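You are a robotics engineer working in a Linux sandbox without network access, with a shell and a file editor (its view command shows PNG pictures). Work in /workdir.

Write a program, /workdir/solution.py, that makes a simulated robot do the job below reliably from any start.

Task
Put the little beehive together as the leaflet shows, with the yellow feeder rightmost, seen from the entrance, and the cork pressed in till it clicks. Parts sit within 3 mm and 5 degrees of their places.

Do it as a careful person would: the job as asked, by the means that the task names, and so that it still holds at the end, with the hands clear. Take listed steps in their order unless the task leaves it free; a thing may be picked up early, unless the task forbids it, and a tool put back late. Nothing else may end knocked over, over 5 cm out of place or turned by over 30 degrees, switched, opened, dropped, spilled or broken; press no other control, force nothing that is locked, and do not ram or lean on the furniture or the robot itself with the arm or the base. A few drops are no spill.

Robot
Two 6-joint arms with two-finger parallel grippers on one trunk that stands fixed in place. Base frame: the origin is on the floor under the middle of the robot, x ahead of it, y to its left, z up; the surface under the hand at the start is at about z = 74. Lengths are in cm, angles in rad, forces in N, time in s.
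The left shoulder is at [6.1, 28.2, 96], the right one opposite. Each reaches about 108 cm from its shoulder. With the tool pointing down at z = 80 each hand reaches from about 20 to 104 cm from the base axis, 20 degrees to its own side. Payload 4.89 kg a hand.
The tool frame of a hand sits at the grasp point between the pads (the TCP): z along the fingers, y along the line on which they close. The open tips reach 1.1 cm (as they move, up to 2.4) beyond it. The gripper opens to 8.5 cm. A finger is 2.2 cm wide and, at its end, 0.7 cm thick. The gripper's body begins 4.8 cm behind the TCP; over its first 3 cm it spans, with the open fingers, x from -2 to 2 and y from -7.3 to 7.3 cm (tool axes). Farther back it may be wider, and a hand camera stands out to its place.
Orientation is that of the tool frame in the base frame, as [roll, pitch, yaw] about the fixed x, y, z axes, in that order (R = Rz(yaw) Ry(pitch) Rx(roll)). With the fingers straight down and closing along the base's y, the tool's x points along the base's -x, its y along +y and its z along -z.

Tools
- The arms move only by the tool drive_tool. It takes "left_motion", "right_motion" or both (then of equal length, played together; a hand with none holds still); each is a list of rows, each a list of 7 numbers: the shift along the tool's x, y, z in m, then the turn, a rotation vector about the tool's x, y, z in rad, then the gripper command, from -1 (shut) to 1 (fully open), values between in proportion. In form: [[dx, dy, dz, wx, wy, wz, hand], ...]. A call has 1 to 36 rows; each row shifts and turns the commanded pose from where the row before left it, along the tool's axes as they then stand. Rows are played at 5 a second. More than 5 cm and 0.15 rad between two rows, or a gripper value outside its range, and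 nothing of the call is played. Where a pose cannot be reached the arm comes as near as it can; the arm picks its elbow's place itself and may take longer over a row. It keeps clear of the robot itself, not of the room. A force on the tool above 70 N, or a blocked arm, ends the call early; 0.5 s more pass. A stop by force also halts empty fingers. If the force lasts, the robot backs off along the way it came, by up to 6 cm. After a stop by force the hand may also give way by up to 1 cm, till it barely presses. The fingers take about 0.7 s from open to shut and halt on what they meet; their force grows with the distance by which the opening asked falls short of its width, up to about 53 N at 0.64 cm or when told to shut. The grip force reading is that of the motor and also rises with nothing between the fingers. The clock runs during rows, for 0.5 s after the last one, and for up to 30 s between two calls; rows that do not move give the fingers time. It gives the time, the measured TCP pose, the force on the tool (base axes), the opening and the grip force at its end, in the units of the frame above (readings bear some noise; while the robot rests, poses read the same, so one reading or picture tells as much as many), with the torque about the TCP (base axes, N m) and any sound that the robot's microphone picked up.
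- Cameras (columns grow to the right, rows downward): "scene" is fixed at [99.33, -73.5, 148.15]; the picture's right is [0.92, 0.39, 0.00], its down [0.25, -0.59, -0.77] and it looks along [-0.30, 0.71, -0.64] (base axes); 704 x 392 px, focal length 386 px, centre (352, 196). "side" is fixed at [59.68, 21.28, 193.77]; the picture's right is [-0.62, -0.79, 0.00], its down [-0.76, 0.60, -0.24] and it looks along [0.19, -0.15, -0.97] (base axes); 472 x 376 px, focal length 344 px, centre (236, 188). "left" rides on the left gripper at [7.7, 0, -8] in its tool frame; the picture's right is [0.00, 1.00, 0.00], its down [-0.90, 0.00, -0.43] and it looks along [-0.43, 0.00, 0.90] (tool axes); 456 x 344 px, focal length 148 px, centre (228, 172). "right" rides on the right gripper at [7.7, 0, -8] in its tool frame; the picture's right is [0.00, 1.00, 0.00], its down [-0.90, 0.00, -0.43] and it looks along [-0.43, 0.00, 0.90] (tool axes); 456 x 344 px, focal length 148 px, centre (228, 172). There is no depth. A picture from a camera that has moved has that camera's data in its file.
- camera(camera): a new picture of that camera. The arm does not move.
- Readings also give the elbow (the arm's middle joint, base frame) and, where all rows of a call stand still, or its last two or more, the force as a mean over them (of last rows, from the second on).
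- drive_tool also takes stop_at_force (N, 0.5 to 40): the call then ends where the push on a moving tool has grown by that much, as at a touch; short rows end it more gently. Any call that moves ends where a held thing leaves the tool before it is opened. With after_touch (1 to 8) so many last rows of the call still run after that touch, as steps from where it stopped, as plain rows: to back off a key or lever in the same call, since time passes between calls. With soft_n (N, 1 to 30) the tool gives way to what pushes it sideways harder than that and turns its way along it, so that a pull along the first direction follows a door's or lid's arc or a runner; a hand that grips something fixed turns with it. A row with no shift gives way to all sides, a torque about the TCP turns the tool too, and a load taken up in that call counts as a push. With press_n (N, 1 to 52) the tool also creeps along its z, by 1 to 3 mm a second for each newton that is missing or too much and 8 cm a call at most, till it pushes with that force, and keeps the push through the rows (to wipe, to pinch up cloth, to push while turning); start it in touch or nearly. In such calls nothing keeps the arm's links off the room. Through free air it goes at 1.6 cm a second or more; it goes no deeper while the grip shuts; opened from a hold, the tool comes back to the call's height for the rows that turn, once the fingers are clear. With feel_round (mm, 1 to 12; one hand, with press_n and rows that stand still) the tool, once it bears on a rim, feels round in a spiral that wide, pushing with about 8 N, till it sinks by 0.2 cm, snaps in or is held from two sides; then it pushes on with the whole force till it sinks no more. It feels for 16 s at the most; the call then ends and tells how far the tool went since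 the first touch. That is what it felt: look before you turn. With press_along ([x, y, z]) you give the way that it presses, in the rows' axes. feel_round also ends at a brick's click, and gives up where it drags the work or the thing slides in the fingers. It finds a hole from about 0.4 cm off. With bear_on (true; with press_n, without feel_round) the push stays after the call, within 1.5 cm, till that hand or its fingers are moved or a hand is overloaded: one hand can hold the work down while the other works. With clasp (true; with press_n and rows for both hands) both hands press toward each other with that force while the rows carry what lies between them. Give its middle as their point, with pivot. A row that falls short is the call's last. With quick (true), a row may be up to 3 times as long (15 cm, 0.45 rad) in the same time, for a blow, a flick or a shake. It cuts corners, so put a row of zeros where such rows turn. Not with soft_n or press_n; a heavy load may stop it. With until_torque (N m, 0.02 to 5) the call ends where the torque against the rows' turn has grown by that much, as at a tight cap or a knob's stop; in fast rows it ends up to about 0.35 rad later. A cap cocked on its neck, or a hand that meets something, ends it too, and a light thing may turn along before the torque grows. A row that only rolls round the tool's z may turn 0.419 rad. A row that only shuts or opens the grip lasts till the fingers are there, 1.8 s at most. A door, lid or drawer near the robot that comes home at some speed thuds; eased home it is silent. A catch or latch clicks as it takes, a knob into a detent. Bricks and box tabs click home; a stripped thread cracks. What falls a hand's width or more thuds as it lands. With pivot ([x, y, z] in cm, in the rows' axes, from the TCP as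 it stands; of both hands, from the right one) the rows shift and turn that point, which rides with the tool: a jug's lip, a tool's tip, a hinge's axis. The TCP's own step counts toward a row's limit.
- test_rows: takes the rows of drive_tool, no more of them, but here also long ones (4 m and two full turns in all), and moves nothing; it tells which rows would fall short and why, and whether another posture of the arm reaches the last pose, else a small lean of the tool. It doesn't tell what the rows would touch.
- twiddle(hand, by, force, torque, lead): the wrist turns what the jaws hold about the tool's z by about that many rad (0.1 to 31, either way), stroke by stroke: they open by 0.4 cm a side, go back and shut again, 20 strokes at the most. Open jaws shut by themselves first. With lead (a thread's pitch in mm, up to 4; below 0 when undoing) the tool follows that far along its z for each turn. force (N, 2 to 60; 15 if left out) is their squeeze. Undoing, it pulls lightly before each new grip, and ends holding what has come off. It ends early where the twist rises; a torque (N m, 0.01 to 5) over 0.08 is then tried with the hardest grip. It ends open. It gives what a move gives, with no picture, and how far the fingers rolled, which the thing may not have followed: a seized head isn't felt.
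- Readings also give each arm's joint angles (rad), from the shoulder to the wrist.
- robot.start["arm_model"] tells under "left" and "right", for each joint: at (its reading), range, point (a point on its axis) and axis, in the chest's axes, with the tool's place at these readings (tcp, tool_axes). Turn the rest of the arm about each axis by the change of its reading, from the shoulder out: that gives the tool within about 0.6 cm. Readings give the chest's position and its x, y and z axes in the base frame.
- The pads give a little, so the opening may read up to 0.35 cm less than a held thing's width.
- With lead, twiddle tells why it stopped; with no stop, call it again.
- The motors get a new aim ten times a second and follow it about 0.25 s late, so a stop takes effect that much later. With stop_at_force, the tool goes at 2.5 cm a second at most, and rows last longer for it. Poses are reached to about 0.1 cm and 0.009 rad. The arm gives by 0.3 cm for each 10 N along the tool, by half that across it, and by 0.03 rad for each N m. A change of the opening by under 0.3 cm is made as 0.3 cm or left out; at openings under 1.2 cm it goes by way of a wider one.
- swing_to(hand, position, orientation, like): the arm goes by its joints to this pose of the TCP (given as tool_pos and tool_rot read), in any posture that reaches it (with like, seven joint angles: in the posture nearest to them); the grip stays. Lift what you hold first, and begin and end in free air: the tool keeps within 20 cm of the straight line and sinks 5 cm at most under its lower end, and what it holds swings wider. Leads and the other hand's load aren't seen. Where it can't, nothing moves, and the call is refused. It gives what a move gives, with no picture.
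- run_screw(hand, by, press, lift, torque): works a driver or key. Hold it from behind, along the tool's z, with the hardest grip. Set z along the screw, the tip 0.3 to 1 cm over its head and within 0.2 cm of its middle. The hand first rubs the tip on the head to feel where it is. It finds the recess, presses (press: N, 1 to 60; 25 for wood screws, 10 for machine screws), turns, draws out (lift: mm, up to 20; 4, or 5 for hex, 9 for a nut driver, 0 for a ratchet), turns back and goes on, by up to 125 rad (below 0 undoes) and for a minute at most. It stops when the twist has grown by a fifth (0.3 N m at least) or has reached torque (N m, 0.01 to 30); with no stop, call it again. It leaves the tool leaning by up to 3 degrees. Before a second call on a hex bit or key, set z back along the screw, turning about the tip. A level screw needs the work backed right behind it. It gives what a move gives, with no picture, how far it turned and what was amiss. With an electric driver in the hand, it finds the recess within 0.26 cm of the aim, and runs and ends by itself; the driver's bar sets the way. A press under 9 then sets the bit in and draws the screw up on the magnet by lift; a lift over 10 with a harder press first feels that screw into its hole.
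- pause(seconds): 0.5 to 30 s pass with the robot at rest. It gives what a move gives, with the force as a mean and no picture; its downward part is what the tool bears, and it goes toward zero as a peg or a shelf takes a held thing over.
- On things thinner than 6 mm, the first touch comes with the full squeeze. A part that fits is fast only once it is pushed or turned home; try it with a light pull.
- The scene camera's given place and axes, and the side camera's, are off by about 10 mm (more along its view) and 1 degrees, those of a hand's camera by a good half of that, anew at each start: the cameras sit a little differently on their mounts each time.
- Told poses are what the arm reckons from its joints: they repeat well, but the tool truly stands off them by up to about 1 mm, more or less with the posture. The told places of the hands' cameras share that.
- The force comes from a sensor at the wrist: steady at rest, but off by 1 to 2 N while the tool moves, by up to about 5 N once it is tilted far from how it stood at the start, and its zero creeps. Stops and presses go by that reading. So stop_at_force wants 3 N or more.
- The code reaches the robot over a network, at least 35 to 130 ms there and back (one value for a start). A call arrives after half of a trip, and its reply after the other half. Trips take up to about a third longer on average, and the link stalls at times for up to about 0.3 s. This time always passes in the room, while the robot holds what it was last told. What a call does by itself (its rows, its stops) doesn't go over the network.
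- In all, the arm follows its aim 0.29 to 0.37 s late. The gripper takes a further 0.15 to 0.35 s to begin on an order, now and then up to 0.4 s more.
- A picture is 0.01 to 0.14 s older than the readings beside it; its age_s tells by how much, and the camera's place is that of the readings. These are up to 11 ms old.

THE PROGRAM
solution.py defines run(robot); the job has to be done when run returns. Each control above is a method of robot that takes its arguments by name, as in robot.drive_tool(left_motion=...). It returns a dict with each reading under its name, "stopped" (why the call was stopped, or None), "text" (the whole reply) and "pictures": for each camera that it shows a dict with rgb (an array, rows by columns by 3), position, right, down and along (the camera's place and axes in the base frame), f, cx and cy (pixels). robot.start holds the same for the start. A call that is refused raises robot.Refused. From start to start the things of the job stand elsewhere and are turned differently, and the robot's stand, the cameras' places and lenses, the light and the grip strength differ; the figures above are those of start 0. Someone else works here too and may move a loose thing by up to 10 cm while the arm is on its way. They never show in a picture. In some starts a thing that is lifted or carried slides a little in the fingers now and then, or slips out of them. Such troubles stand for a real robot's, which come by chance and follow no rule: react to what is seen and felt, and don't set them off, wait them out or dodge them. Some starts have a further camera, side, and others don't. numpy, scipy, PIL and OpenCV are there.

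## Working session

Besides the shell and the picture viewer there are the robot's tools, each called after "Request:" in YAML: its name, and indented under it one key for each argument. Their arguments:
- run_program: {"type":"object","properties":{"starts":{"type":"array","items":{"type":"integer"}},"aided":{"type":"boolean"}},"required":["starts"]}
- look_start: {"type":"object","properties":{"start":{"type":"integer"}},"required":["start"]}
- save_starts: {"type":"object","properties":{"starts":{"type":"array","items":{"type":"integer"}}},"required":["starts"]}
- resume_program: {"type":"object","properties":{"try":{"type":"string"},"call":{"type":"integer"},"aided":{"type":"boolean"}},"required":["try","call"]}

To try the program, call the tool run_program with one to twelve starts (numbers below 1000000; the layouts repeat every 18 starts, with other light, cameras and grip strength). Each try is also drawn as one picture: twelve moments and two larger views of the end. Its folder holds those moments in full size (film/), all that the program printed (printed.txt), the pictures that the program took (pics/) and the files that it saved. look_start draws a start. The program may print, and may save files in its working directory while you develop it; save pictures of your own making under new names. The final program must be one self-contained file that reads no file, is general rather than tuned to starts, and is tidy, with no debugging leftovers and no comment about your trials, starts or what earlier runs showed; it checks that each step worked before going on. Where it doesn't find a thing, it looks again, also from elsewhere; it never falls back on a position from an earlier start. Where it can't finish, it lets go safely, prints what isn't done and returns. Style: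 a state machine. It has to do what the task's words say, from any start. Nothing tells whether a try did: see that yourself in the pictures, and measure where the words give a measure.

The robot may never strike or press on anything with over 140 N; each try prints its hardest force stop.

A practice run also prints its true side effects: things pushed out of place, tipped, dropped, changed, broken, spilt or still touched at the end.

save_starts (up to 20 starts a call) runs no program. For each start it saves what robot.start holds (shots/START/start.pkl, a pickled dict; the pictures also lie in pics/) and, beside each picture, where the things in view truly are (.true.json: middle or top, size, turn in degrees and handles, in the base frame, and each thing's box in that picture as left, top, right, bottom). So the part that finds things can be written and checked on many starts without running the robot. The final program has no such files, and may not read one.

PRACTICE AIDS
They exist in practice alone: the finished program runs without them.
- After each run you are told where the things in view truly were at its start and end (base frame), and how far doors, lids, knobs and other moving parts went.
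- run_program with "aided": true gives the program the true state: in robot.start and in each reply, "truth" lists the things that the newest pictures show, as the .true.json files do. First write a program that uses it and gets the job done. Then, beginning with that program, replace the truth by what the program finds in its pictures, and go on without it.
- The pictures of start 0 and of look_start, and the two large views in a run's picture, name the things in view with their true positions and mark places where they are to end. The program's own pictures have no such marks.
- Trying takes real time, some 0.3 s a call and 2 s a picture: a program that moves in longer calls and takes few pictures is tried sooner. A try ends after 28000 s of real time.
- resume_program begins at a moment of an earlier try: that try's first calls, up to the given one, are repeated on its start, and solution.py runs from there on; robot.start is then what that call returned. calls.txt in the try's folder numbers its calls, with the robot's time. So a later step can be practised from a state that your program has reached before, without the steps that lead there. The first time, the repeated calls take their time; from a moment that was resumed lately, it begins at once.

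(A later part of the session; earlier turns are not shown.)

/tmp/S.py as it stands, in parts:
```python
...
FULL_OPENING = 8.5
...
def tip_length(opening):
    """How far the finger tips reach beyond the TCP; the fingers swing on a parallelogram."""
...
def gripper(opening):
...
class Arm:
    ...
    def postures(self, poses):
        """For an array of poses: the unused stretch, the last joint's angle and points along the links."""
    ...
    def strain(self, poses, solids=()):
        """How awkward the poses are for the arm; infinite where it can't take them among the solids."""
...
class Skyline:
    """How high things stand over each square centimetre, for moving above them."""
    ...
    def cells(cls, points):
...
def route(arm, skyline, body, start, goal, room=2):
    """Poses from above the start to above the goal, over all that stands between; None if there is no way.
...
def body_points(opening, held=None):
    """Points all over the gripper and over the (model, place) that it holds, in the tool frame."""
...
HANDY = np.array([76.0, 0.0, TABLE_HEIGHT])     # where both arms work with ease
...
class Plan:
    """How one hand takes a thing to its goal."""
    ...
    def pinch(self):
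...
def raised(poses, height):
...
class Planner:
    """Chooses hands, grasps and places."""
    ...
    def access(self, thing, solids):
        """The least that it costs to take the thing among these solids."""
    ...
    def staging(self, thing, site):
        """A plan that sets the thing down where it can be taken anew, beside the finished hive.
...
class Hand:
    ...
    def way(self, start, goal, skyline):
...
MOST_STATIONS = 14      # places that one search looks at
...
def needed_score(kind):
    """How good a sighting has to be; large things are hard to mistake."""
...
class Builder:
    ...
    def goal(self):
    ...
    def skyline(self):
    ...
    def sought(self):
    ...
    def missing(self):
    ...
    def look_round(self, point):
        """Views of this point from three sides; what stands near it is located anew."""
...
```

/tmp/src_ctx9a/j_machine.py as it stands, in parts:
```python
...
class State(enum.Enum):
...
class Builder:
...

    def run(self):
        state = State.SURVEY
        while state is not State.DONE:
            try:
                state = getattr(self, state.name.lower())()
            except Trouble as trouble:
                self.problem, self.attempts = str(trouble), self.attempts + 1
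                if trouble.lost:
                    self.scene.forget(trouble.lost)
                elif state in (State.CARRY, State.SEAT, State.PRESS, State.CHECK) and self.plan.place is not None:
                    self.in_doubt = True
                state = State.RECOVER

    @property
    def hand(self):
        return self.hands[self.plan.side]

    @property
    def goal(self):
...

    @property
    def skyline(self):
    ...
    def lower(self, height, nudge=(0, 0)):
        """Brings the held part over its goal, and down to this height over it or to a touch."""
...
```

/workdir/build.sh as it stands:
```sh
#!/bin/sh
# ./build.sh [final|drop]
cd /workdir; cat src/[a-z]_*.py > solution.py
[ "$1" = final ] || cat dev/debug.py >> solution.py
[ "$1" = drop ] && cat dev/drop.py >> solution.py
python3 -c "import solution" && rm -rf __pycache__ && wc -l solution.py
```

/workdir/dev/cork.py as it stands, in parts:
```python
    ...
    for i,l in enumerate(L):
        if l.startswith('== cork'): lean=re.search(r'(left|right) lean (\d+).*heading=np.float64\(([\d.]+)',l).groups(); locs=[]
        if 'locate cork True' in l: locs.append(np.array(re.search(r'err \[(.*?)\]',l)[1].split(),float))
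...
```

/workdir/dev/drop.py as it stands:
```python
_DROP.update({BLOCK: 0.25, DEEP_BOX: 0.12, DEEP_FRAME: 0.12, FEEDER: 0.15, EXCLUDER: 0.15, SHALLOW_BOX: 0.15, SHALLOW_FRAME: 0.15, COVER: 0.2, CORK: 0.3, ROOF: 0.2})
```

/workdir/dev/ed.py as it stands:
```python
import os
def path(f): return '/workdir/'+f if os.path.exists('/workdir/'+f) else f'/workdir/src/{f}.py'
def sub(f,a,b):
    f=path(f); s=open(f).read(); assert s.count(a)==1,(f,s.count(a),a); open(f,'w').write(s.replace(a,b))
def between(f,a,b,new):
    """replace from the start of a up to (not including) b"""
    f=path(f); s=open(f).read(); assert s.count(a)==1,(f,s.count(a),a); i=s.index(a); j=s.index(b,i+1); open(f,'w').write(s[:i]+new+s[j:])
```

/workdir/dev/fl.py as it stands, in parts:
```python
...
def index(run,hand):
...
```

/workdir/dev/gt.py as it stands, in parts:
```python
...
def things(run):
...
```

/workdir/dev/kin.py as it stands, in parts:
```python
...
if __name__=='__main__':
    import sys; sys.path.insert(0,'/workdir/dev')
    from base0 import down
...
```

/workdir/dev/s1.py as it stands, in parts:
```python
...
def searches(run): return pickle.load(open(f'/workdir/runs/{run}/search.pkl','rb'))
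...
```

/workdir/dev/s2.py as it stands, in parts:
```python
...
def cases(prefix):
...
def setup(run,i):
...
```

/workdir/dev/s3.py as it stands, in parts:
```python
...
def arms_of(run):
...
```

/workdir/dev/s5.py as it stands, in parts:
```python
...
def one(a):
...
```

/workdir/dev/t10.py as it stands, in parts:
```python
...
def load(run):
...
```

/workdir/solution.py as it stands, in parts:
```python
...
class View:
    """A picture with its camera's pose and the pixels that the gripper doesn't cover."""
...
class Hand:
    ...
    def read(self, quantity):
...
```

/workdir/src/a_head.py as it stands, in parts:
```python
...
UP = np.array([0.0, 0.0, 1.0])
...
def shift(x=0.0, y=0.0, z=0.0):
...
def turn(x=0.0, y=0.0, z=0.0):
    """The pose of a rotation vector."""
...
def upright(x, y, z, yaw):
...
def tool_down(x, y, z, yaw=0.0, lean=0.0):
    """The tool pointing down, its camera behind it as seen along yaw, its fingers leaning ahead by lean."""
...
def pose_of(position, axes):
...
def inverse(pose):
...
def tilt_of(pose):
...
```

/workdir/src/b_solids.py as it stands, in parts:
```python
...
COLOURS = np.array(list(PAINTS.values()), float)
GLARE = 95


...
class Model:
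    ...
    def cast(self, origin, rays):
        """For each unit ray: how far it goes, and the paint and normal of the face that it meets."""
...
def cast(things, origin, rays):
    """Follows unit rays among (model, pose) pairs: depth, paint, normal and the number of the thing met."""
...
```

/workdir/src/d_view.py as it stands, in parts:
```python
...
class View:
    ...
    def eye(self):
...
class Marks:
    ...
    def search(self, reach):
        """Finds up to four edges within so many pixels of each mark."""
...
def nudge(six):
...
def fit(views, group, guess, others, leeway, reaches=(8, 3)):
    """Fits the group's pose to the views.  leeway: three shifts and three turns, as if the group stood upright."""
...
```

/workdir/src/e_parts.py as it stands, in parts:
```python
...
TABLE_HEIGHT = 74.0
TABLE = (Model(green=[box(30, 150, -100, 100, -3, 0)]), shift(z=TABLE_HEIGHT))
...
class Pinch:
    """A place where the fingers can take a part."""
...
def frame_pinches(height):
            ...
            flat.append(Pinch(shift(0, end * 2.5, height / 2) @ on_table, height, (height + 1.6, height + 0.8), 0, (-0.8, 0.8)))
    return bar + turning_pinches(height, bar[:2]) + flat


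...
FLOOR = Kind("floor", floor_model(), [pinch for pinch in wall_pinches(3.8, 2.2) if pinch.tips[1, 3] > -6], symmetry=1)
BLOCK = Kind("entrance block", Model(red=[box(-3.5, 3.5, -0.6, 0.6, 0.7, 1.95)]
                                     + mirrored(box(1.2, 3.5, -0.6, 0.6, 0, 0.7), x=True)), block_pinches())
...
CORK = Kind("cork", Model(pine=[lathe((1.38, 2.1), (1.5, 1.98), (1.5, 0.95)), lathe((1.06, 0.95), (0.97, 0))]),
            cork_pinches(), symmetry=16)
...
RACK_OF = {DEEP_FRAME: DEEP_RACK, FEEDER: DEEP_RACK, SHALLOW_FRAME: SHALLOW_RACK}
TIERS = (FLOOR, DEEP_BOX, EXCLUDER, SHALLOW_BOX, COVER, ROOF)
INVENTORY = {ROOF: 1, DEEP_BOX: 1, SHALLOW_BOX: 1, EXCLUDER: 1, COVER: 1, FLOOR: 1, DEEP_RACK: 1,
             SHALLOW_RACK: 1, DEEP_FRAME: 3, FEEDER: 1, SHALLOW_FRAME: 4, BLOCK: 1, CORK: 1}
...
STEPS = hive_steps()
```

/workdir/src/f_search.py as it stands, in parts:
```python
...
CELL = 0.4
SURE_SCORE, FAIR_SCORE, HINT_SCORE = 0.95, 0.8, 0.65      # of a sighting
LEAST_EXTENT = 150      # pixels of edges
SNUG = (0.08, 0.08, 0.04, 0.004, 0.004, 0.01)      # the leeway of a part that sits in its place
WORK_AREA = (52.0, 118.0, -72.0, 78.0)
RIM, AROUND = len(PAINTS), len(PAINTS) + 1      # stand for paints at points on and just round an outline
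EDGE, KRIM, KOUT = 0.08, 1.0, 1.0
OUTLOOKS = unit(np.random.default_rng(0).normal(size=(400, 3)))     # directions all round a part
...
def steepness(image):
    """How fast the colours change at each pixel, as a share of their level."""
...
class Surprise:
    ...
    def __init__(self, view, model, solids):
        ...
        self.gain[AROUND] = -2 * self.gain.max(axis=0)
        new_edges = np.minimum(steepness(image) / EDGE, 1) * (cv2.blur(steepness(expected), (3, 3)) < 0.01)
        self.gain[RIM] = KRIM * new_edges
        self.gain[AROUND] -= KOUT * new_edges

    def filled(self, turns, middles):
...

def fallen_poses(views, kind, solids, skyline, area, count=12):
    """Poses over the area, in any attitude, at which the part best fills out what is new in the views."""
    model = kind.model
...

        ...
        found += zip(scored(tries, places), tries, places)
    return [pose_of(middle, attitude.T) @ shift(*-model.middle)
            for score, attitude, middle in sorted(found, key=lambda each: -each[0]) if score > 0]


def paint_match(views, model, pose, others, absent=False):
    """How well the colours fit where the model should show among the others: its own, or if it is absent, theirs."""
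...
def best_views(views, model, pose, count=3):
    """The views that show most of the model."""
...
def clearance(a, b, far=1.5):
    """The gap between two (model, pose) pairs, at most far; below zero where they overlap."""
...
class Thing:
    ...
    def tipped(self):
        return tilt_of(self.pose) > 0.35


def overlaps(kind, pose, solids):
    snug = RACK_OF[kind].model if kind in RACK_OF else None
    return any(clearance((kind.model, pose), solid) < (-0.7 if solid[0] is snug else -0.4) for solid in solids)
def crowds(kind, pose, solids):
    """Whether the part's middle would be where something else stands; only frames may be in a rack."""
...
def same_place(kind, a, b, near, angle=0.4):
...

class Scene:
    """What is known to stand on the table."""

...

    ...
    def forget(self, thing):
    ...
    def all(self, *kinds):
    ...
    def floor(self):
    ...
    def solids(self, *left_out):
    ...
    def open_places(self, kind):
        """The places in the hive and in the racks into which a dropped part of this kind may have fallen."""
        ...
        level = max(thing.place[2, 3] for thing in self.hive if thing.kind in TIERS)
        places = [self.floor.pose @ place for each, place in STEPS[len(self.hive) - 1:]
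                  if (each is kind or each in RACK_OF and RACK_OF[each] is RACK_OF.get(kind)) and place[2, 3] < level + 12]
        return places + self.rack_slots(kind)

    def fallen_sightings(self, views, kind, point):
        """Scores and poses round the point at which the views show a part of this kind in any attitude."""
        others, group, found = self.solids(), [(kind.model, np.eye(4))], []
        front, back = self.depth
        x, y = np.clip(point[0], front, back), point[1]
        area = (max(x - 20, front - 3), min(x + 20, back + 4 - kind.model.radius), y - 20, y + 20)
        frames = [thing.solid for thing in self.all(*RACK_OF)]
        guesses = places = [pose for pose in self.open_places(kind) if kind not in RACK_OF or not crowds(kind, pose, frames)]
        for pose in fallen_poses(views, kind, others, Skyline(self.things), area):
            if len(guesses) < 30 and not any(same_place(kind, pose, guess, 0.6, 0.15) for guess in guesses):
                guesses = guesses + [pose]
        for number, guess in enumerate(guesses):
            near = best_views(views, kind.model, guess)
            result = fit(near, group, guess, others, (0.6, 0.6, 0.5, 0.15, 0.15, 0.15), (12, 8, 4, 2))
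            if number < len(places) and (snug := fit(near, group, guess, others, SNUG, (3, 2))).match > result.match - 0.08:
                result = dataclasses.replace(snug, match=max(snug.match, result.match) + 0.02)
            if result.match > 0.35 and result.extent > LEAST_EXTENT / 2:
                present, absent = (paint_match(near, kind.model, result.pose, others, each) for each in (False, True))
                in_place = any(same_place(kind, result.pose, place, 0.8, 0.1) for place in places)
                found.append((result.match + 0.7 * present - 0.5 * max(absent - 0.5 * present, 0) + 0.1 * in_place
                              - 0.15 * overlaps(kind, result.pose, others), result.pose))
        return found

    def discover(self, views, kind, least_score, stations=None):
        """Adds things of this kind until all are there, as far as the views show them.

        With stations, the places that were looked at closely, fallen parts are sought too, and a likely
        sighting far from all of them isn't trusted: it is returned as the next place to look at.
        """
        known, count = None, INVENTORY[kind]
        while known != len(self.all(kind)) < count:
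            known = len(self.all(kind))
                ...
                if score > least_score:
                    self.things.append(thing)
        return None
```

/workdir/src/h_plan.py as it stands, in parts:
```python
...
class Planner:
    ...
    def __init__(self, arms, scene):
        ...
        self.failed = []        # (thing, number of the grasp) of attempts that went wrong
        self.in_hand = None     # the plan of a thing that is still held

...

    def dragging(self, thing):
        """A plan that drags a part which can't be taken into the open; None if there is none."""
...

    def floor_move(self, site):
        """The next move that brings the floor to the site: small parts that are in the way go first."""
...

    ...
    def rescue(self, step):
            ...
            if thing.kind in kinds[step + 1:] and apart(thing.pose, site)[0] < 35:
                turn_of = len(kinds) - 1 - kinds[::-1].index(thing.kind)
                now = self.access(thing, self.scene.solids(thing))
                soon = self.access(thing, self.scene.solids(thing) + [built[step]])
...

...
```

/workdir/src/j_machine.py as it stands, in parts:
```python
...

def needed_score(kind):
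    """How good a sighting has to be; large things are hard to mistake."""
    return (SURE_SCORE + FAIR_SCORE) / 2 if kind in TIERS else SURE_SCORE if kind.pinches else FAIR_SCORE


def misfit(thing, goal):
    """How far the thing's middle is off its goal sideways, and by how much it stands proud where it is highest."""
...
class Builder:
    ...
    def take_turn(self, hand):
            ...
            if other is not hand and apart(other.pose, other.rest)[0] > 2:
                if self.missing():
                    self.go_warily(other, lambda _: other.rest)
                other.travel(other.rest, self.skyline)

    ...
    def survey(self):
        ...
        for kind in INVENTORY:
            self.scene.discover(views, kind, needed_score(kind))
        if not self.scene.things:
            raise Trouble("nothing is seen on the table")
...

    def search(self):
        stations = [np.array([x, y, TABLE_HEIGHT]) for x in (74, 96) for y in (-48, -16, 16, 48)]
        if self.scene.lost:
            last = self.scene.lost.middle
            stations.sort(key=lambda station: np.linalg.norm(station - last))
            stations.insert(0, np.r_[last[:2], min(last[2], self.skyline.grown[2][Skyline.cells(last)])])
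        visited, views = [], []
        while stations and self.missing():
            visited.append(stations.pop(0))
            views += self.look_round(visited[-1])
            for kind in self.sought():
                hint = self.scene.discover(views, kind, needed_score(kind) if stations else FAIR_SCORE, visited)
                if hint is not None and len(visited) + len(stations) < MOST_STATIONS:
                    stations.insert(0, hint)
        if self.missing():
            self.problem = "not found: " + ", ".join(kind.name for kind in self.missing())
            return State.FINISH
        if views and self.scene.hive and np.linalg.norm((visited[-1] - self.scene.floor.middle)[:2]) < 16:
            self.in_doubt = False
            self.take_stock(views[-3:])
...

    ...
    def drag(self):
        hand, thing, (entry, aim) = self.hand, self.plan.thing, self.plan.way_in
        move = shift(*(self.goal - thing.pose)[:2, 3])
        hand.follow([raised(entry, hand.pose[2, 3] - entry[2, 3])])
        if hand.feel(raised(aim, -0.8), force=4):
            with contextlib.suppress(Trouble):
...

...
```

```bash
cd /workdir; export OMP_NUM_THREADS=1 OPENBLAS_NUM_THREADS=1; cat > /tmp/e2.py <<'E'
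import sys; sys.path.insert(0,'/workdir/dev')
from ed import *
between('f_search','    def fallen_sightings','    def discover','''    def fallen_sightings(self, views, kind, point):
        """Scores and poses round the point at which the views show a part of this kind in any attitude."""
        model, others, chance = kind.model, self.solids(), np.random.default_rng(0)
        front, back = self.depth
        x, y = np.clip(point[0], front, back), point[1]
        area = (max(x - 20, front - 3), min(x + 20, back + 4 - model.radius), y - 20, y + 20)
        frames = [thing.solid for thing in self.all(*RACK_OF)]
        places = [pose for pose in self.open_places(kind) if kind not in RACK_OF or not crowds(kind, pose, frames)]

        def sighting(guess, snug=False):
            near, group = best_views(views, model, guess), [(model, np.eye(4))]
            found = fit(near, group, guess, others, (0.6, 0.6, 0.5, 0.15, 0.15, 0.15), (12, 8, 4, 2))
            if snug and (other := fit(near, group, guess, others, SNUG, (3, 2))).match > found.match - 0.08:
                found = dataclasses.replace(other, match=max(other.match, found.match) + 0.02)
            if found.match < 0.25 or found.extent < LEAST_EXTENT / 2:
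                return 0, found.pose
            present, absent = (paint_match(near, model, found.pose, others, each) for each in (False, True))
            in_place = any(same_place(kind, found.pose, place, 0.8, 0.1) for place in places)
            return (min(found.match, 3 * found.match - 0.7) + 0.7 * present - 0.5 * max(absent - 0.5 * present, 0)
                    + 0.1 * in_place - 0.15 * overlaps(kind, found.pose, others)), found.pose

        guesses = distinct(kind, fallen_poses(views, kind, others, Skyline(self.things), area, SEEDS), 0.6, GUESSES)
        sightings = [sighting(place, snug=True) for place in places] + [sighting(guess) for _, guess in guesses]
        for _ in range(ROUNDS):
            for _, pose in distinct(kind, sightings, 2, 3):
                jolts = chance.normal(size=(10, 6)) * np.repeat([0.1 * model.radius, 0.2], 3)
                sightings += [sighting(pose @ shift(*model.middle) @ nudge(jolt) @ shift(*-model.middle))
                              for jolt in jolts]
        return sightings

''')
sub('f_search','''class Scene:''','''def distinct(kind, scored, near, count):
    """So many of the scored poses, best first, without those that lie near a better one."""
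    kept = []
    for score, pose in sorted(scored, key=lambda each: -each[0]):
        if len(kept) < count and not any(same_place(kind, pose, other, near, near / 4) for _, other in kept):
            kept.append((score, pose))
    return kept


class Scene:''')
sub('f_search','''    return [pose_of(middle, attitude.T) @ shift(*-model.middle)
            for score, attitude, middle in sorted(found, key=lambda each: -each[0]) if score > 0]''','''    return [(score, pose_of(middle, attitude.T) @ shift(*-model.middle))
            for score, attitude, middle in found if score > 0]''')
sub('f_search','EDGE, KRIM, KOUT = 0.08, 1.0, 1.0','EDGE, KRIM, KOUT, SEEDS, GUESSES, ROUNDS = 0.08, 1.0, 1.0, 20, 40, 2')
sub('f_search','Poses over the area, in any attitude,','Scores and poses over the area, in any attitude,')
E
python /tmp/e2.py; cd dev; python - <<'E'
import pickle
C=pickle.load(open('/tmp/cases.pkl','rb')); pickle.dump(C,open('/tmp/cases_all.pkl','wb'))
H=[('025_start62',0),('025_start69',0),('025_start71',1),('026_start83',2),('026_start83',3),('028_start102',0),('028_start93',4),('028_start93',5),('028_start97',1),('028_start97',2),('028_start95',1),('028_start93',0)]
pickle.dump(H,open('/tmp/cases.pkl','wb'))
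E
time python s5.py KRIM=0.5,KOUT=0.5 KRIM=1,KOUT=0.5 KRIM=2,KOUT=1,EDGE=0.05
```

```text
25_62:0 shallow frame t 31 z99 1.11 (0.99 e2) | 1.12 (0.93 e1) | 0.00 (0.67 e5)
25_69:0 deep frame    t 84 z80 0.00 (0.94 e8) | 0.00 (0.91 e18) | 0.00 (0.65 e6)
26_83:2 shallow frame t 21 z99 1.07 (1.08 e3) | 1.07 (1.08 e3) | 1.07 (1.04 e1)
26_83:3 cork          t 18 z76 0.73 (0.60 e9) | 0.73 (0.74 e10) | 0.73 (0.66 e9)
28_93:4 shallow frame t 89 z75 0.84 (0.87 e2) | 0.84 (0.67 e1) | 0.84 (0.70 e1)
28_93:5 cork          t 90 z101 0.00 (0.72 e14) | 0.67 (0.58 e12) | 0.69 (0.51 e1)
28_97:1 shallow frame t 80 z94 1.17 (0.97 e1) | 0.00 (0.87 e2) | 0.88 (0.96 e1)
28_97:2 shallow frame t 63 z99 0.00 (1.00 e24) | 0.00 (0.84 e37) | 0.00 (0.84 e37)
12 [np.int64(6), np.int64(5), np.int64(5)] [np.int64(7), np.int64(7), np.int64(8)]
real	4m19.427s
user	8m23.417s
sys	0m5.992s
```

```bash
cd /workdir; export OMP_NUM_THREADS=1 OPENBLAS_NUM_THREADS=1; cat > /tmp/e3.py <<'E'
import sys; sys.path.insert(0,'/workdir/dev')
from ed import *
sub('f_search','EDGE, KRIM, KOUT, SEEDS, GUESSES, ROUNDS = 0.08, 1.0, 1.0, 20, 40, 2\n','')
sub('f_search','''        new_edges = np.minimum(steepness(image) / EDGE, 1) * (cv2.blur(steepness(expected), (3, 3)) < 0.01)
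        self.gain[RIM] = KRIM * new_edges
        self.gain[AROUND] -= KOUT * new_edges
''','''        new_edges = np.minimum(steepness(image) / 0.08, 1) * (cv2.blur(steepness(expected), (3, 3)) < 0.01)
        self.gain[RIM] = 2.5 / model.radius * new_edges
        self.gain[AROUND] -= 1.5 / model.radius * new_edges
''')
sub('f_search','area, SEEDS), 0.6, GUESSES)','area), 0.6, 40)')
sub('f_search','range(ROUNDS)','range(2)')
sub('f_search','area, count=12):','area, count=20):')
sub('f_search','SURE_SCORE, FAIR_SCORE, HINT_SCORE = 0.95, 0.8, 0.65      # of a sighting','SURE_SCORE, FAIR_SCORE, HINT_SCORE, FAINT_SCORE = 0.95, 0.8, 0.65, 0.55       # of a sighting')
between('f_search','    def discover','''        return None''','''    def has_room(self, thing):
        """Whether a thing of its kind is still missing, and no other one of the kind is where it would be."""
        twins = [twin.solid for twin in self.all(thing.kind)]
        return not (len(twins) == INVENTORY[thing.kind] or overlaps(thing.kind, thing.pose, twins)
                    or crowds(thing.kind, thing.pose, twins) and not thing.tipped)

    def discover(self, views, kind, stations=None):
        """Adds things of this kind as far as the views clearly show them; returns doubtful ones with their scores.

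        With stations, the places that were looked at closely, fallen parts are sought too, and
        whatever lies far from all of them is doubtful.
        """
        known, doubtful = None, []
        while known != len(self.all(kind)) < INVENTORY[kind]:
            known, doubtful = len(self.all(kind)), []
            found = self.sightings(views, kind, WORK_AREA, INVENTORY[kind] - known, self.solids())
            found += self.fallen_sightings(views[-6:], kind, stations[-1]) if stations and kind.pinches else []
            for score, pose in sorted(found, key=lambda each: -each[0]):
                thing = Thing(kind, pose)
                if score > FAINT_SCORE and self.has_room(thing):
                    if score < needed_score(kind) or doubtful or stations and thing.far_from(stations):
                        doubtful.append((score, thing))
                    else:
                        self.things.append(thing)
''')
sub('f_search','''                        self.things.append(thing)
        return None''','''                        self.things.append(thing)
        return doubtful''')
sub('f_search','''        return tilt_of(self.pose) > 0.35
''','''        return tilt_of(self.pose) > 0.35

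    def far_from(self, points):
        return np.linalg.norm(points - self.middle, axis=1).min() > 10
''')
sub('j_machine','''def needed_score(kind):
    """How good a sighting has to be; large things are hard to mistake."""
    return (SURE_SCORE + FAIR_SCORE) / 2 if kind in TIERS else SURE_SCORE if kind.pinches else FAIR_SCORE


''','')
sub('f_search','''def distinct(''','''def needed_score(kind):
    """How good a sighting has to be; large things are hard to mistake."""
    return (SURE_SCORE + FAIR_SCORE) / 2 if kind in TIERS else SURE_SCORE if kind.pinches else FAIR_SCORE


def distinct(''')
sub('j_machine','self.scene.discover(views, kind, needed_score(kind))\n','self.scene.discover(views, kind)\n')
between('j_machine','    def search(self):','        if self.missing():\n            self.problem','''    def search(self):
        stations, last = [np.array([x, y, TABLE_HEIGHT]) for x in (74, 96) for y in (-48, -16, 16, 48)], HANDY
        if self.scene.lost:
            last = self.scene.lost.middle
            stations.sort(key=lambda station: np.linalg.norm(station - last))
            stations.insert(0, np.r_[last[:2], min(last[2], self.skyline.grown[2][Skyline.cells(last)])])
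        visited, views, guesses = [], [], []
        while stations and self.missing():
            visited.append(stations.pop(0))
            views += self.look_round(visited[-1])
            for kind in self.sought():
                doubtful = self.scene.discover(views, kind, visited)
                guesses += [(score, thing) for score, thing in doubtful if not thing.far_from(visited)]
                hints = [thing.middle for score, thing in doubtful if score > HINT_SCORE and thing.far_from(visited)]
                stations = hints[:len(visited) + len(stations) < MOST_STATIONS] + stations
        for _, thing in sorted(guesses, key=lambda each: np.linalg.norm((each[1].middle - last)[:2]) / 150 - each[0]):
            if self.scene.has_room(thing):
                self.scene.things.append(thing)
''')
E
python /tmp/e3.py; grep -n "discover" dev/*.py | head
```

```text
dev/t26.py:12:    sc.discover(views,kind,count,SURE_SCORE if kind.pinches else FAIR_SCORE)
dev/t28.py:13:        sc.discover(views,kind,count,SURE_SCORE if kind.pinches else FAIR_SCORE)
dev/t8.py:7:        S.discover(V,k,n,.9)
```

```bash
cd /workdir; export OMP_NUM_THREADS=1 OPENBLAS_NUM_THREADS=1; cat > /tmp/e4.py <<'E'
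import sys; sys.path.insert(0,'/workdir/dev')
from ed import *
sub('j_machine','''            if self.scene.has_room(thing):
''','''            if thing.kind.pinches and self.scene.has_room(thing):
''')
between('h_plan','    def dragging(self, thing):','    def floor_move','''    def drags(self, thing, on_hive):
        """Level moves that would bring a part into the open, each with its cost, the cheapest first."""
        solids, moves = self.scene.solids(thing), []
        for angle in np.arange(16) * np.pi / 8:
            bumps = 0.0
            for length in (0.6, 1.2, 1.8, 2.5) if on_hive else np.arange(1.5, 31, 1.5):
                move = length * np.array([np.cos(angle), np.sin(angle), 0])
                moved = Thing(thing.kind, shift(*move) @ thing.pose)
                gap = min(clearance(moved.solid, solid, 4) for solid in solids if solid is not TABLE)
                bumps += 10 * max(-gap, 0)
                if not on_hive and (bumps > 20 or not self.scene.surface[Skyline.cells(moved.middle)]):
                    break
                if length == 2.5 or length % 4.5 == 0:
                    stale = sum(np.linalg.norm(moved.middle - place) < 4 for place in self.dragged)
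                    moves.append((bumps - gap + 0.1 * length + 0.2 * np.linalg.norm(moved.middle - HANDY) + 5 * stale
                                  + (0 if on_hive else min(self.access(moved, solids), 16)), move))
        return sorted(moves, key=lambda each: each[0])

    def dragging(self, thing):
        """A plan that drags a part which can't be taken into the open; None if there is none."""
        solids, skyline = self.scene.solids(thing), Skyline(self.scene.things)
        depth = cast([thing.solid], thing.middle + 20 * UP, -UP[None])[0][0]
        on_hive = crowds(thing.kind, thing.pose, [self.scene.floor.solid])
        if not np.isfinite(depth) or on_hive and thing.kind not in (BLOCK, CORK):
            return None
        tools = np.array([tool_down(*thing.middle + (20 - depth) * UP, yaw, lean) @ shift(z=-tip_length(0))
                          for lean in (0, 0.4, 0.8) for yaw in np.arange(12) * np.pi / 6])
        for cost, move in self.drags(thing, on_hive):
            ways = np.array([shift(*share * move) @ tools for share in np.linspace(0, 1, 7)] + [raised(tools, 3)])
            strains = np.array([arm.strain(ways, solids).max(axis=0) for arm in self.arms]) + np.arange(len(tools)) / 20
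            for side, number in zip(*np.unravel_index(np.argsort(strains, axis=None), strains.shape)):
                if (np.isfinite(strains[side, number])
                        and all(clearance((gripper(0), tool), solid) > 0.2 for tool in ways[:, number] for solid in solids)
                        and route(self.arms[side], skyline, body_points(FULL_OPENING), ways[-1, number], ways[-2, number])):
                    return Plan(thing, side, 0, inverse(thing.pose) @ tools[number], shift(*move) @ thing.pose,
                                0, 0, cost, dragging=True)
        return None

''')
sub('h_plan','''        self.in_hand = None     # the plan''','''        self.dragged = []       # places from which a part had to be dragged
        self.in_hand = None     # the plan''')
sub('j_machine','''        move = shift(*(self.goal - thing.pose)[:2, 3])
''','''        move = shift(*(self.goal - thing.pose)[:2, 3])
        self.planner.dragged.append(thing.middle)
''')
E
python /tmp/e4.py; cd dev; cat > t48.py <<'E'
from s3 import *
for a in sys.argv[1:]:
    run,i=a.split(':'); 
    s=searches(run)[int(i)]; s,sc,kind,T=setup(run,int(i))
    ls=[l for l in open(f'/workdir/runs/{run}/trace.txt') if 'FOUND' in l]
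    P=[shift(*v[:3])@turn(*np.radians(v[3:])) for v in (np.array(re.search(r'\[(.*?)\]',l)[1].split(),float) for l in ls)]
    th=Thing(kind,min(P,key=lambda p:np.linalg.norm(Thing(kind,p).middle-T['centre']))); sc.things.append(th); pl=Planner(arms_of(run),sc)
    print(a,kind.name,th.middle,'long',th.pose[:3,1],[(t.kind.name[:12],t.middle[:2].round()) for t in sc.things if t.place is None or t.kind is FLOOR])
    for k in range(5):
        t0=time.time(); p=pl.staging(th,sc.floor.pose)
        if p: print('   plan',p.side,p.pinch.width,round(p.cost,1),p.goal[:3,3],p.goal[2,:3],round(time.time()-t0)); break
        t1=time.time(); p=pl.dragging(th)
        print('   drag',p and (p.side,round(p.cost,1),(p.goal-th.pose)[:3,3],np.degrees(tilt_of(th.pose@p.taking)).round()),round(t1-t0),round(time.time()-t1))
        if not p: break
        pl.dragged.append(th.middle); th.pose=p.goal
E
(python t48.py 028_start94:2 028_start94:6 028_start93:1 > /tmp/o1 &  python t48.py 028_start99:0 028_start99:1 > /tmp/o2; wait); cat /tmp/o1 /tmp/o2 | sed 's/array//g; s/np.float64//g; s/np.int64//g'
```

```text
028_start94:2 shallow frame [ 90.54 -16.08  74.75] long [-0.72 -0.69 -0.02] [('roof', ([ 73., -19.])), ('inner cover', ([94., 20.])), ('floor', ([80.,  0.])), ('deep rack', ([72., 38.])), ('shallow rack', ([ 73., -37.])), ('shallow fram', ([ 67., -36.])), ('shallow fram', ([ 79., -37.])), ('shallow fram', ([ 71., -36.])), ('cork', ([64.,  0.])), ('shallow fram', ([ 91., -16.]))]
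   drag ((1), (8.8), ([  6.89, -16.63,   0.  ]), (157.0)) 52 2
   plan 1 6.6 7.1 [ 97.13 -41.16  78.62] [0.   0.98 0.18] 30
028_start94:6 shallow frame [102.17  -2.68  74.83] long [-0.97  0.23 -0.01] [('roof', ([ 73., -19.])), ('inner cover', ([94., 20.])), ('floor', ([80.,  0.])), ('deep rack', ([72., 38.])), ('shallow rack', ([ 73., -37.])), ('cork', ([64.,  0.])), ('shallow fram', ([102.,  -3.]))]
   drag ((1), (7.9), ([ -6.89, -16.63,   0.  ]), (134.0)) 52 1
   drag ((1), (6.6), ([-3.18, -3.18,  0.  ]), (157.0)) 53 1
   plan 1 1.2 10.1 [ 94.84 -32.87  78.62] [0.   0.98 0.18] 31
028_start93:1 shallow frame [ 83.48 -35.35  75.51] long [ 0.99 -0.13 -0.08] [('roof', ([ 74., -19.])), ('inner cover', ([105.,  12.])), ('floor', ([76.,  0.])), ('deep rack', ([77., 37.])), ('shallow rack', ([ 73., -36.])), ('shallow fram', ([ 98., -16.])), ('cork', ([ 91., -16.])), ('shallow fram', ([ 83., -35.]))]
   drag ((1), (8.8), ([13.5,  0. ,  0. ]), (157.0)) 50 1
   plan 1 6.6 6.9 [ 95.13 -42.84  78.62] [ 0.   -0.98  0.18] 30
028_start99:0 shallow frame [ 89.75 -15.68  74.94] long [-0.77  0.63 -0.02] [('roof', ([ 72., -19.])), ('inner cover', ([104.,  16.])), ('floor', ([81., -0.])), ('deep rack', ([74., 41.])), ('shallow rack', ([ 73., -41.])), ('shallow fram', ([ 99., -14.])), ('cork', ([68., -4.])), ('shallow fram', ([ 90., -16.]))]
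   drag ((1), (8.7), ([  5.17, -12.47,   0.  ]), (157.0)) 52 1
   plan 1 1.2 9.9 [ 92.84 -28.87  78.62] [0.   0.98 0.18] 30
028_start99:1 shallow frame [100.13  -9.82  74.62] long [ 0.99 -0.12  0.02] [('roof', ([ 72., -19.])), ('inner cover', ([104.,  16.])), ('floor', ([81., -0.])), ('deep rack', ([74., 41.])), ('shallow rack', ([ 73., -41.])), ('cork', ([68., -4.])), ('shallow fram', ([ 90., -16.])), ('shallow fram', ([100., -10.]))]
   drag ((1), (20.7), ([ 3.18, -3.18,  0.  ]), (157.0)) 53 0
   drag ((1), (20.2), ([ 1.72, -4.16,  0.  ]), (134.0)) 53 0
   drag ((1), (21.0), ([ -5.17, -12.47,   0.  ]), (134.0)) 52 1
   drag ((1), (19.9), ([-4.16, -1.72,  0.  ]), (157.0)) 50 1
   drag ((1), (13.1), ([-18.,   0.,   0.]), (157.0)) 50 1
```

```bash
cd /workdir
cat src/a_head.py src/c_gripper.py; ./build.sh final; awk 'length>120{print FILENAME":"FNR": "length}' src/*.py; python -m pyflakes solution.py 2>&1 | head; python - <<'E'
import re,ast,collections
s=open('/workdir/solution.py').read(); t=ast.parse(s)
names=[n.name for n in ast.walk(t) if isinstance(n,(ast.FunctionDef,ast.ClassDef))]
names+=[x.id for n in t.body if isinstance(n,ast.Assign) for tg in n.targets for x in ast.walk(tg) if isinstance(x,ast.Name)]
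print([n for n in set(names) if len(re.findall(r'\b'+n+r'\b',s))<2])
E
```

```text
"""Assembles the little beehive with a two-armed robot.

The parts are found with the hand cameras by fitting solid models to the pictures.  A state machine
then takes them one by one, in the leaflet's order, through find, grasp, carry, seat and check.
Lengths are in cm and angles in rad; a pose is a 4 x 4 matrix in the robot's base frame.
"""
import contextlib
import dataclasses
import enum
import functools
import itertools

import cv2
import numpy as np
from scipy.spatial import ConvexHull, KDTree
from scipy.spatial.transform import Rotation

HANDS = ("left", "right")
UP = np.array([0.0, 0.0, 1.0])


# ---------------------------------------------------------------------------------------- poses

def shift(x=0.0, y=0.0, z=0.0):
    pose = np.eye(4)
    pose[:3, 3] = x, y, z
    return pose


def turn(x=0.0, y=0.0, z=0.0):
    """The pose of a rotation vector."""
    pose = np.eye(4)
    pose[:3, :3] = cv2.Rodrigues(np.array([x, y, z], float))[0]
    return pose


def upright(x, y, z, yaw):
    return shift(x, y, z) @ turn(z=yaw)


def tool_down(x, y, z, yaw=0.0, lean=0.0):
    """The tool pointing down, its camera behind it as seen along yaw, its fingers leaning ahead by lean."""
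    return upright(x, y, z, yaw) @ turn(y=np.pi - lean)


def pose_of(position, axes):
    pose = shift(*position)
    pose[:3, :3] = Rotation.from_matrix(np.transpose(axes)).as_matrix()
    return pose


def inverse(pose):
    out = np.eye(4)
    out[:3, :3] = pose[:3, :3].T
    out[:3, 3] = -pose[:3, :3].T @ pose[:3, 3]
    return out


def carried(pose, points):
    return points @ pose[:3, :3].T + pose[:3, 3]


def rotation_vector(pose):
    return Rotation.from_matrix(pose[:3, :3]).as_rotvec()


def yaw_of(pose):
    return np.arctan2(pose[1, 0] - pose[0, 1], pose[0, 0] + pose[1, 1])


def tilt_of(pose):
    return np.arccos(np.clip(pose[2, 2], -1, 1))


def apart(a, b):
    """Distance and angle between two poses."""
    return np.linalg.norm(a[:3, 3] - b[:3, 3]), np.linalg.norm(rotation_vector(inverse(a) @ b))


def blend(a, b, share):
    """The pose that lies this share of the straight way from a to b."""
    pose = a @ turn(*share * rotation_vector(inverse(a) @ b))
    pose[:3, 3] = a[:3, 3] + share * (b[:3, 3] - a[:3, 3])
    return pose


def wrapped(angle, period=2 * np.pi):
    return (angle + period / 2) % period - period / 2


def unit(vectors):
    return vectors / np.maximum(np.linalg.norm(vectors, axis=-1, keepdims=True), 1e-9)


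# -------------------------------------------------------------------------------------- gripper

FULL_OPENING = 8.5
CAMERA_MOUNT = shift(7.7, 0, -8.0) @ turn(y=-0.4456) @ turn(z=np.pi / 2)


def tip_length(opening):
    """How far the finger tips reach beyond the TCP; the fingers swing on a parallelogram."""
    return np.sqrt(5.715 ** 2 - (opening / 2 - 0.49) ** 2) - 3.23


def link(a, b, radius, half_width):
    """A flat bar with rounded ends between two (y, z) points."""
    rim = radius * np.array([[np.cos(k * np.pi / 4), np.sin(k * np.pi / 4)] for k in range(8)])
    outline = np.vstack([rim + a, rim + b])
    return prism(outline[ConvexHull(outline).vertices], 0, -half_width, half_width)


def finger_solids(opening):
    """The solids of both fingers and their links, in the tool frame."""
    y, z = opening / 2, tip_length(opening)
    inner, outer = np.array([y + 0.78, z - 4.46]), np.array([y + 2.57, z - 5.11])
    swing = np.arctan2(3.76, 4.3) - np.arctan2(y - 0.49, z + 3.23)
    knuckle = np.array([3.06, -8.31]) + 3.18 * np.array([np.cos(swing - 0.13), np.sin(swing - 0.13)])
    one = [prism([(y, z), (y + 0.7, z), (y + 0.75, z - 3.75), (y, z - 3.75)], 0, -1.1, 1.1),
           prism([(y + 0.7, z - 0.55), (y + 1.32, z - 1.6), (y + 1.34, z - 3.75), (y + 0.7, z - 3.75)], 0, -0.75, 0.75),
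           link(inner, outer, 0.6, 1.35), link(outer, knuckle, 0.6, 1.35),
           link(inner, (1.27, -7.66), 0.65, 1.95), link(knuckle, (3.06, -8.31), 0.6, 1.0)]
    return [solid for part in one for solid in mirrored(part, y=True)]


PALM = [box(-1.9, 1.9, -2.0, 2.0, -8.0, -4.8), lathe((3.0, -7.0), (3.75, -8.5), (3.75, -15.0), sides=12)]
FITTINGS = [box(-5.3, -3.5, -1.5, 1.5, -12.0, -8.3), carried(CAMERA_MOUNT, box(-1.9, 1.9, -1.9, 1.9, -2.8, 0.6)),
            box(3.5, 8.0, -0.6, 0.6, -12.5, -10.0)]
FINGER_OUTLINE = np.array([  # straight stretches of the open gripper's outline on one side, as its camera sees it
    [(-1.013, -4.241, -2.593), (-1.047, -4.260, 0.424)], [(-0.707, -4.266, 0.940), (0.627, -4.240, 0.897)],
    [(0.736, -5.566, -0.521), (0.729, -5.585, -2.323)], [(1.231, -7.379, -4.156), (1.231, -7.230, -5.346)],
    [(0.718, -6.153, -3.268), (0.723, -6.649, -3.453)], [(1.043, -0.813, -4.984), (1.053, -1.401, -4.988)],
    [(1.040, -0.123, -5.161), (1.040, -0.627, -5.025)], [(0.764, -1.686, -5.114), (0.765, -1.975, -5.251)],
    [(0.799, -2.038, -5.313), (0.744, -2.274, -5.485)], [(1.760, -3.851, -5.793), (1.776, -3.373, -6.350)]])


@functools.cache
def gripper(opening):
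    return Model(black=finger_solids(opening) + PALM + FITTINGS)
2335 solution.py
src/b_solids.py:7: 125
src/e_parts.py:129: 121
src/e_parts.py:132: 128
src/f_search.py:359: 121
src/f_search.py:367: 121
src/f_search.py:379: 123
src/h_plan.py:136: 123
src/h_plan.py:181: 121
src/h_plan.py:224: 123
src/h_plan.py:225: 124
src/h_plan.py:255: 121
src/i_hand.py:112: 123
src/i_hand.py:189: 125
src/j_machine.py:55: 122
src/j_machine.py:68: 121
python3.13: No module named pyflakes
['survey', 'finish', 'press', 'recover', 'inspect', 'approach', 'set_down']
```

```bash
cd /workdir; awk 'length>120{print FILENAME":"FNR": "$0}' src/*.py
```

```text
src/b_solids.py:7:     "red": (222, 98, 80), "yellow": (245, 228, 95), "ochre": (215, 172, 35), "honey": (250, 205, 90), "brood": (122, 72, 20),
src/e_parts.py:129:         flat += [Pinch(shift(0, end * (4.92 + 1.1 * np.cos(lean)), height - 0.6) @ on_table @ shift(z=1.1 * np.sin(lean))
src/e_parts.py:132:             flat.append(Pinch(shift(0, end * 2.5, height / 2) @ on_table, height, (height + 1.6, height + 0.8), 0, (-0.8, 0.8)))
src/f_search.py:359:             if (len(guesses) < wanted and not any(look is seen and same_place(kind, pose, at, 2) for seen, at in guesses)
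src/f_search.py:367:             if result.match > 0.35 and not overlaps(kind, result.pose, others) and not crowds(kind, result.pose, others):
src/f_search.py:379:                   if (each is kind or each in RACK_OF and RACK_OF[each] is RACK_OF.get(kind)) and place[2, 3] < level + 12]
src/h_plan.py:136:             cost += 0.1 * np.abs(arm.postures(np.array(goals)[:, None] @ places)[1] - arm.postures(thing.pose @ places)[1])
src/h_plan.py:181:         for lying, onward in (([feet], into_hive), (as_it_lies, onto_feet), (sides, onto_feet), (as_it_lies, onto_side)):
src/h_plan.py:224:                         and all(clearance((gripper(0), tool), solid) > 0.2 for tool in ways[:, number] for solid in solids)
src/h_plan.py:225:                         and route(self.arms[side], skyline, body_points(FULL_OPENING), ways[-1, number], ways[-2, number])):
src/h_plan.py:255:                 later = self.access(thing, self.scene.solids(thing, *self.scene.all(*kinds[:turn_of])) + built[:turn_of])
src/i_hand.py:112:         return route(self.arm, skyline, self.body, start, goal) or route(self.arm, skyline, self.body, start, goal, room=1)
src/i_hand.py:189:         poses = np.array([upright(*point, share * heading) @ tool_down(-back, 0, 13, 0, lean) for back, share, lean in ways])
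src/j_machine.py:55:     give = np.array((0.1, 0.1, 0.1, 0.01, 0.01, 0.01) if thing.kind in TIERS else (0.02, 0.02, 0.03, 0.002, 0.002, 0.003))
src/j_machine.py:68:             options.append((match - margin - 0.3 * max(sunk - 0.7, 0), shift(z=-sunk) @ turn(x=turned[0] * (swing > 0))))
```

```bash
cd /workdir; export OMP_NUM_THREADS=1 OPENBLAS_NUM_THREADS=1; cat > /tmp/e5.py <<'E'
import sys; sys.path.insert(0,'/workdir/dev')
from ed import *
sub('b_solids','''"honey": (250, 205, 90), "brood": (122, 72, 20),
    "wire"''','''"honey": (250, 205, 90),
    "brood": (122, 72, 20), "wire"''')
sub('b_solids','GLARE = 95\n','GLARE = 95      # what a glossy face that looks up adds to each of them\n')
between('e_parts','        flat += [Pinch(shift(0, end * (4.92','    return bar + turning','''        for lean in (0.3, 0.45, 0.6):
            lug = shift(0, end * (4.92 + 1.1 * np.cos(lean)), height - 0.6) @ on_table
            flat.append(Pinch(lug @ shift(z=1.1 * np.sin(lean)) @ turn(x=-end * lean), 1.2, (3.0, 2.2),
                              4 + 2 * lean, (0,)))
        if height < FULL_OPENING - 1.5:
            flat.append(Pinch(shift(0, end * 2.5, height / 2) @ on_table, height, (height + 1.6, height + 0.8),
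                              0, (-0.8, 0.8)))
''')
sub('f_search','''            if (len(guesses) < wanted and not any(look is seen and same_place(kind, pose, at, 2) for seen, at in guesses)
                    and not crowds(kind, pose, others)):
                guesses.append((look, pose))
''','''            if len(guesses) == wanted:
                break
            if not (any(look is seen and same_place(kind, pose, at, 2) for seen, at in guesses)
                    or crowds(kind, pose, others)):
                guesses.append((look, pose))
''')
sub('f_search','''            if result.match > 0.35 and not overlaps(kind, result.pose, others) and not crowds(kind, result.pose, others):''','''            if result.match > 0.35 and not (overlaps(kind, result.pose, others) or crowds(kind, result.pose, others)):''')
sub('f_search','''        places = [self.floor.pose @ place for each, place in STEPS[len(self.hive) - 1:]
                  if (each is kind or each in RACK_OF and RACK_OF[each] is RACK_OF.get(kind)) and place[2, 3] < level + 12]
''','''        places = [self.floor.pose @ place for each, place in STEPS[len(self.hive) - 1:]
                  if RACK_OF.get(each, each) is RACK_OF.get(kind, kind) and place[2, 3] < level + 12]
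''')
sub('h_plan','''            cost += 0.1 * np.abs(arm.postures(np.array(goals)[:, None] @ places)[1] - arm.postures(thing.pose @ places)[1])
''','''            rolls = arm.postures(np.array([thing.pose, *goals])[:, None] @ places)[1]
            cost += 0.1 * np.abs(rolls[1:] - rolls[0])
''')
sub('h_plan','''        for lying, onward in (([feet], into_hive), (as_it_lies, onto_feet), (sides, onto_feet), (as_it_lies, onto_side)):
''','''        for lying, onward in (([feet], into_hive), (as_it_lies, onto_feet), (sides, onto_feet),
                              (as_it_lies, onto_side)):
''')
sub('h_plan','''                if (np.isfinite(strains[side, number])
                        and all(clearance((gripper(0), tool), solid) > 0.2 for tool in ways[:, number] for solid in solids)
                        and route(self.arms[side], skyline, body_points(FULL_OPENING), ways[-1, number], ways[-2, number])):
''','''                way = ways[:, number]
                if (np.isfinite(strains[side, number])
                        and all(clearance((gripper(0), tool), solid) > 0.2 for tool in way for solid in solids)
                        and route(self.arms[side], skyline, body_points(FULL_OPENING), way[-1], way[-2])):
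''')
sub('h_plan','''                turn_of = len(kinds) - 1 - kinds[::-1].index(thing.kind)
''','''                due = len(kinds) - 1 - kinds[::-1].index(thing.kind)
''')
sub('h_plan','kinds[:turn_of])) + built[:turn_of])','kinds[:due])) + built[:due])')
sub('i_hand','''        return route(self.arm, skyline, self.body, start, goal) or route(self.arm, skyline, self.body, start, goal, room=1)
''','''        return (route(self.arm, skyline, self.body, start, goal)
                or route(self.arm, skyline, self.body, start, goal, room=1))
''')
sub('i_hand','''        poses = np.array([upright(*point, share * heading) @ tool_down(-back, 0, 13, 0, lean) for back, share, lean in ways])
''','''        poses = np.array([upright(*point, share * heading) @ tool_down(-back, 0, 13, 0, lean)
                          for back, share, lean in ways])
''')
sub('j_machine','''    give = np.array((0.1, 0.1, 0.1, 0.01, 0.01, 0.01) if thing.kind in TIERS else (0.02, 0.02, 0.03, 0.002, 0.002, 0.003))
''','''    give = np.outer((1, 0.1), (0.1, 0.1, 0.1) if thing.kind in TIERS else (0.02, 0.02, 0.03)).ravel()
''')
sub('j_machine','''            options.append((match - margin - 0.3 * max(sunk - 0.7, 0), shift(z=-sunk) @ turn(x=turned[0] * (swing > 0))))
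''','''            slide = shift(z=-sunk) @ turn(x=turned[0] if swing else 0)
            options.append((match - margin - 0.3 * max(sunk - 0.7, 0), slide))
''')
between('j_machine','    def run(self):','    @property\n    def hand(self)','''    def run(self):
        """Goes from state to state; whatever goes wrong in one leads to RECOVER."""
        state = State.SURVEY
        while state is not State.DONE:
            try:
                state = getattr(self, state.name.lower())()
            except Exception as trouble:
                self.problem, self.attempts = str(trouble), self.attempts + 1
                if isinstance(trouble, Trouble) and trouble.lost:
                    self.scene.forget(trouble.lost)
                elif state in (State.CARRY, State.SEAT, State.PRESS, State.CHECK) and self.plan.place is not None:
                    self.in_doubt = True
                state = State.DONE if state is State.FINISH else State.RECOVER

''')
E
python /tmp/e5.py; ./build.sh final; awk 'length>120{print FILENAME":"FNR": "length}' src/*.py; sed -n '/def finish/,$p' src/j_machine.py; cd dev; cat p1.py | head -30
```

```text
2347 solution.py
    def finish(self):
        left = [kind.name for kind, _ in STEPS[max(len(self.scene.hive) - 1, 0):]]
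        print(f"Not done ({self.problem}): {', '.join(left)}" if left else "The hive is built.")
        for hand in self.hands:
            with contextlib.suppress(Trouble):
                if hand.held:
                    self.lay_down()
                hand.rise(self.skyline)
                hand.travel(hand.rest, self.skyline)
        return State.DONE


def run(robot):
    Builder(robot).run()
"""rehearse all layouts from recorded surveys"""
from fl import *
import re,time,multiprocessing as mp
def scene_of(run):
    sc=Scene()
    for l in open(f'/workdir/runs/{run}/trace.txt'):
        if l.startswith('== '): break
        m=re.match(r'(?:   |  FOUND )([a-z ]+) \[([^\]]*)\]',l)
        if m and m[1] in KINDS:
            p=np.array(m[2].split(),float); sc.things.append(Thing(KINDS[m[1]],shift(*p[:3])@turn(*np.radians(p[3:]))))
    sc.outline_surface(); return sc
def work(run):
    n=int(run[9:]); sc=scene_of(run); st=pickle.load(open(f'/workdir/shots/{n%18}/start.pkl','rb'))
    pl=Planner([Arm(st,h) for h in HANDS],sc); t0=time.time(); site=pl.site()
    return f'{run} L{n%18} things {len(sc.things)} moved {apart(site,sc.floor.pose)[0]:.0f} cost {pl.rehearse(site):.0f} t{time.time()-t0:.0f}'
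if __name__=='__main__':
    runs=[f'026_start{n}' for n in range(72,84)]+[f'013_start{n}' for n in range(48,54)]
    with mp.Pool(2) as P:
        for r in P.imap(work,runs): print(r,flush=True)
```

```bash
cd /workdir; rm -rf /tmp/src_ctx10a; cp -r src /tmp/src_ctx10a; ./build.sh drop; python -c "import ast;ast.parse(open('solution.py').read())"
```

```text
2455 solution.py
```

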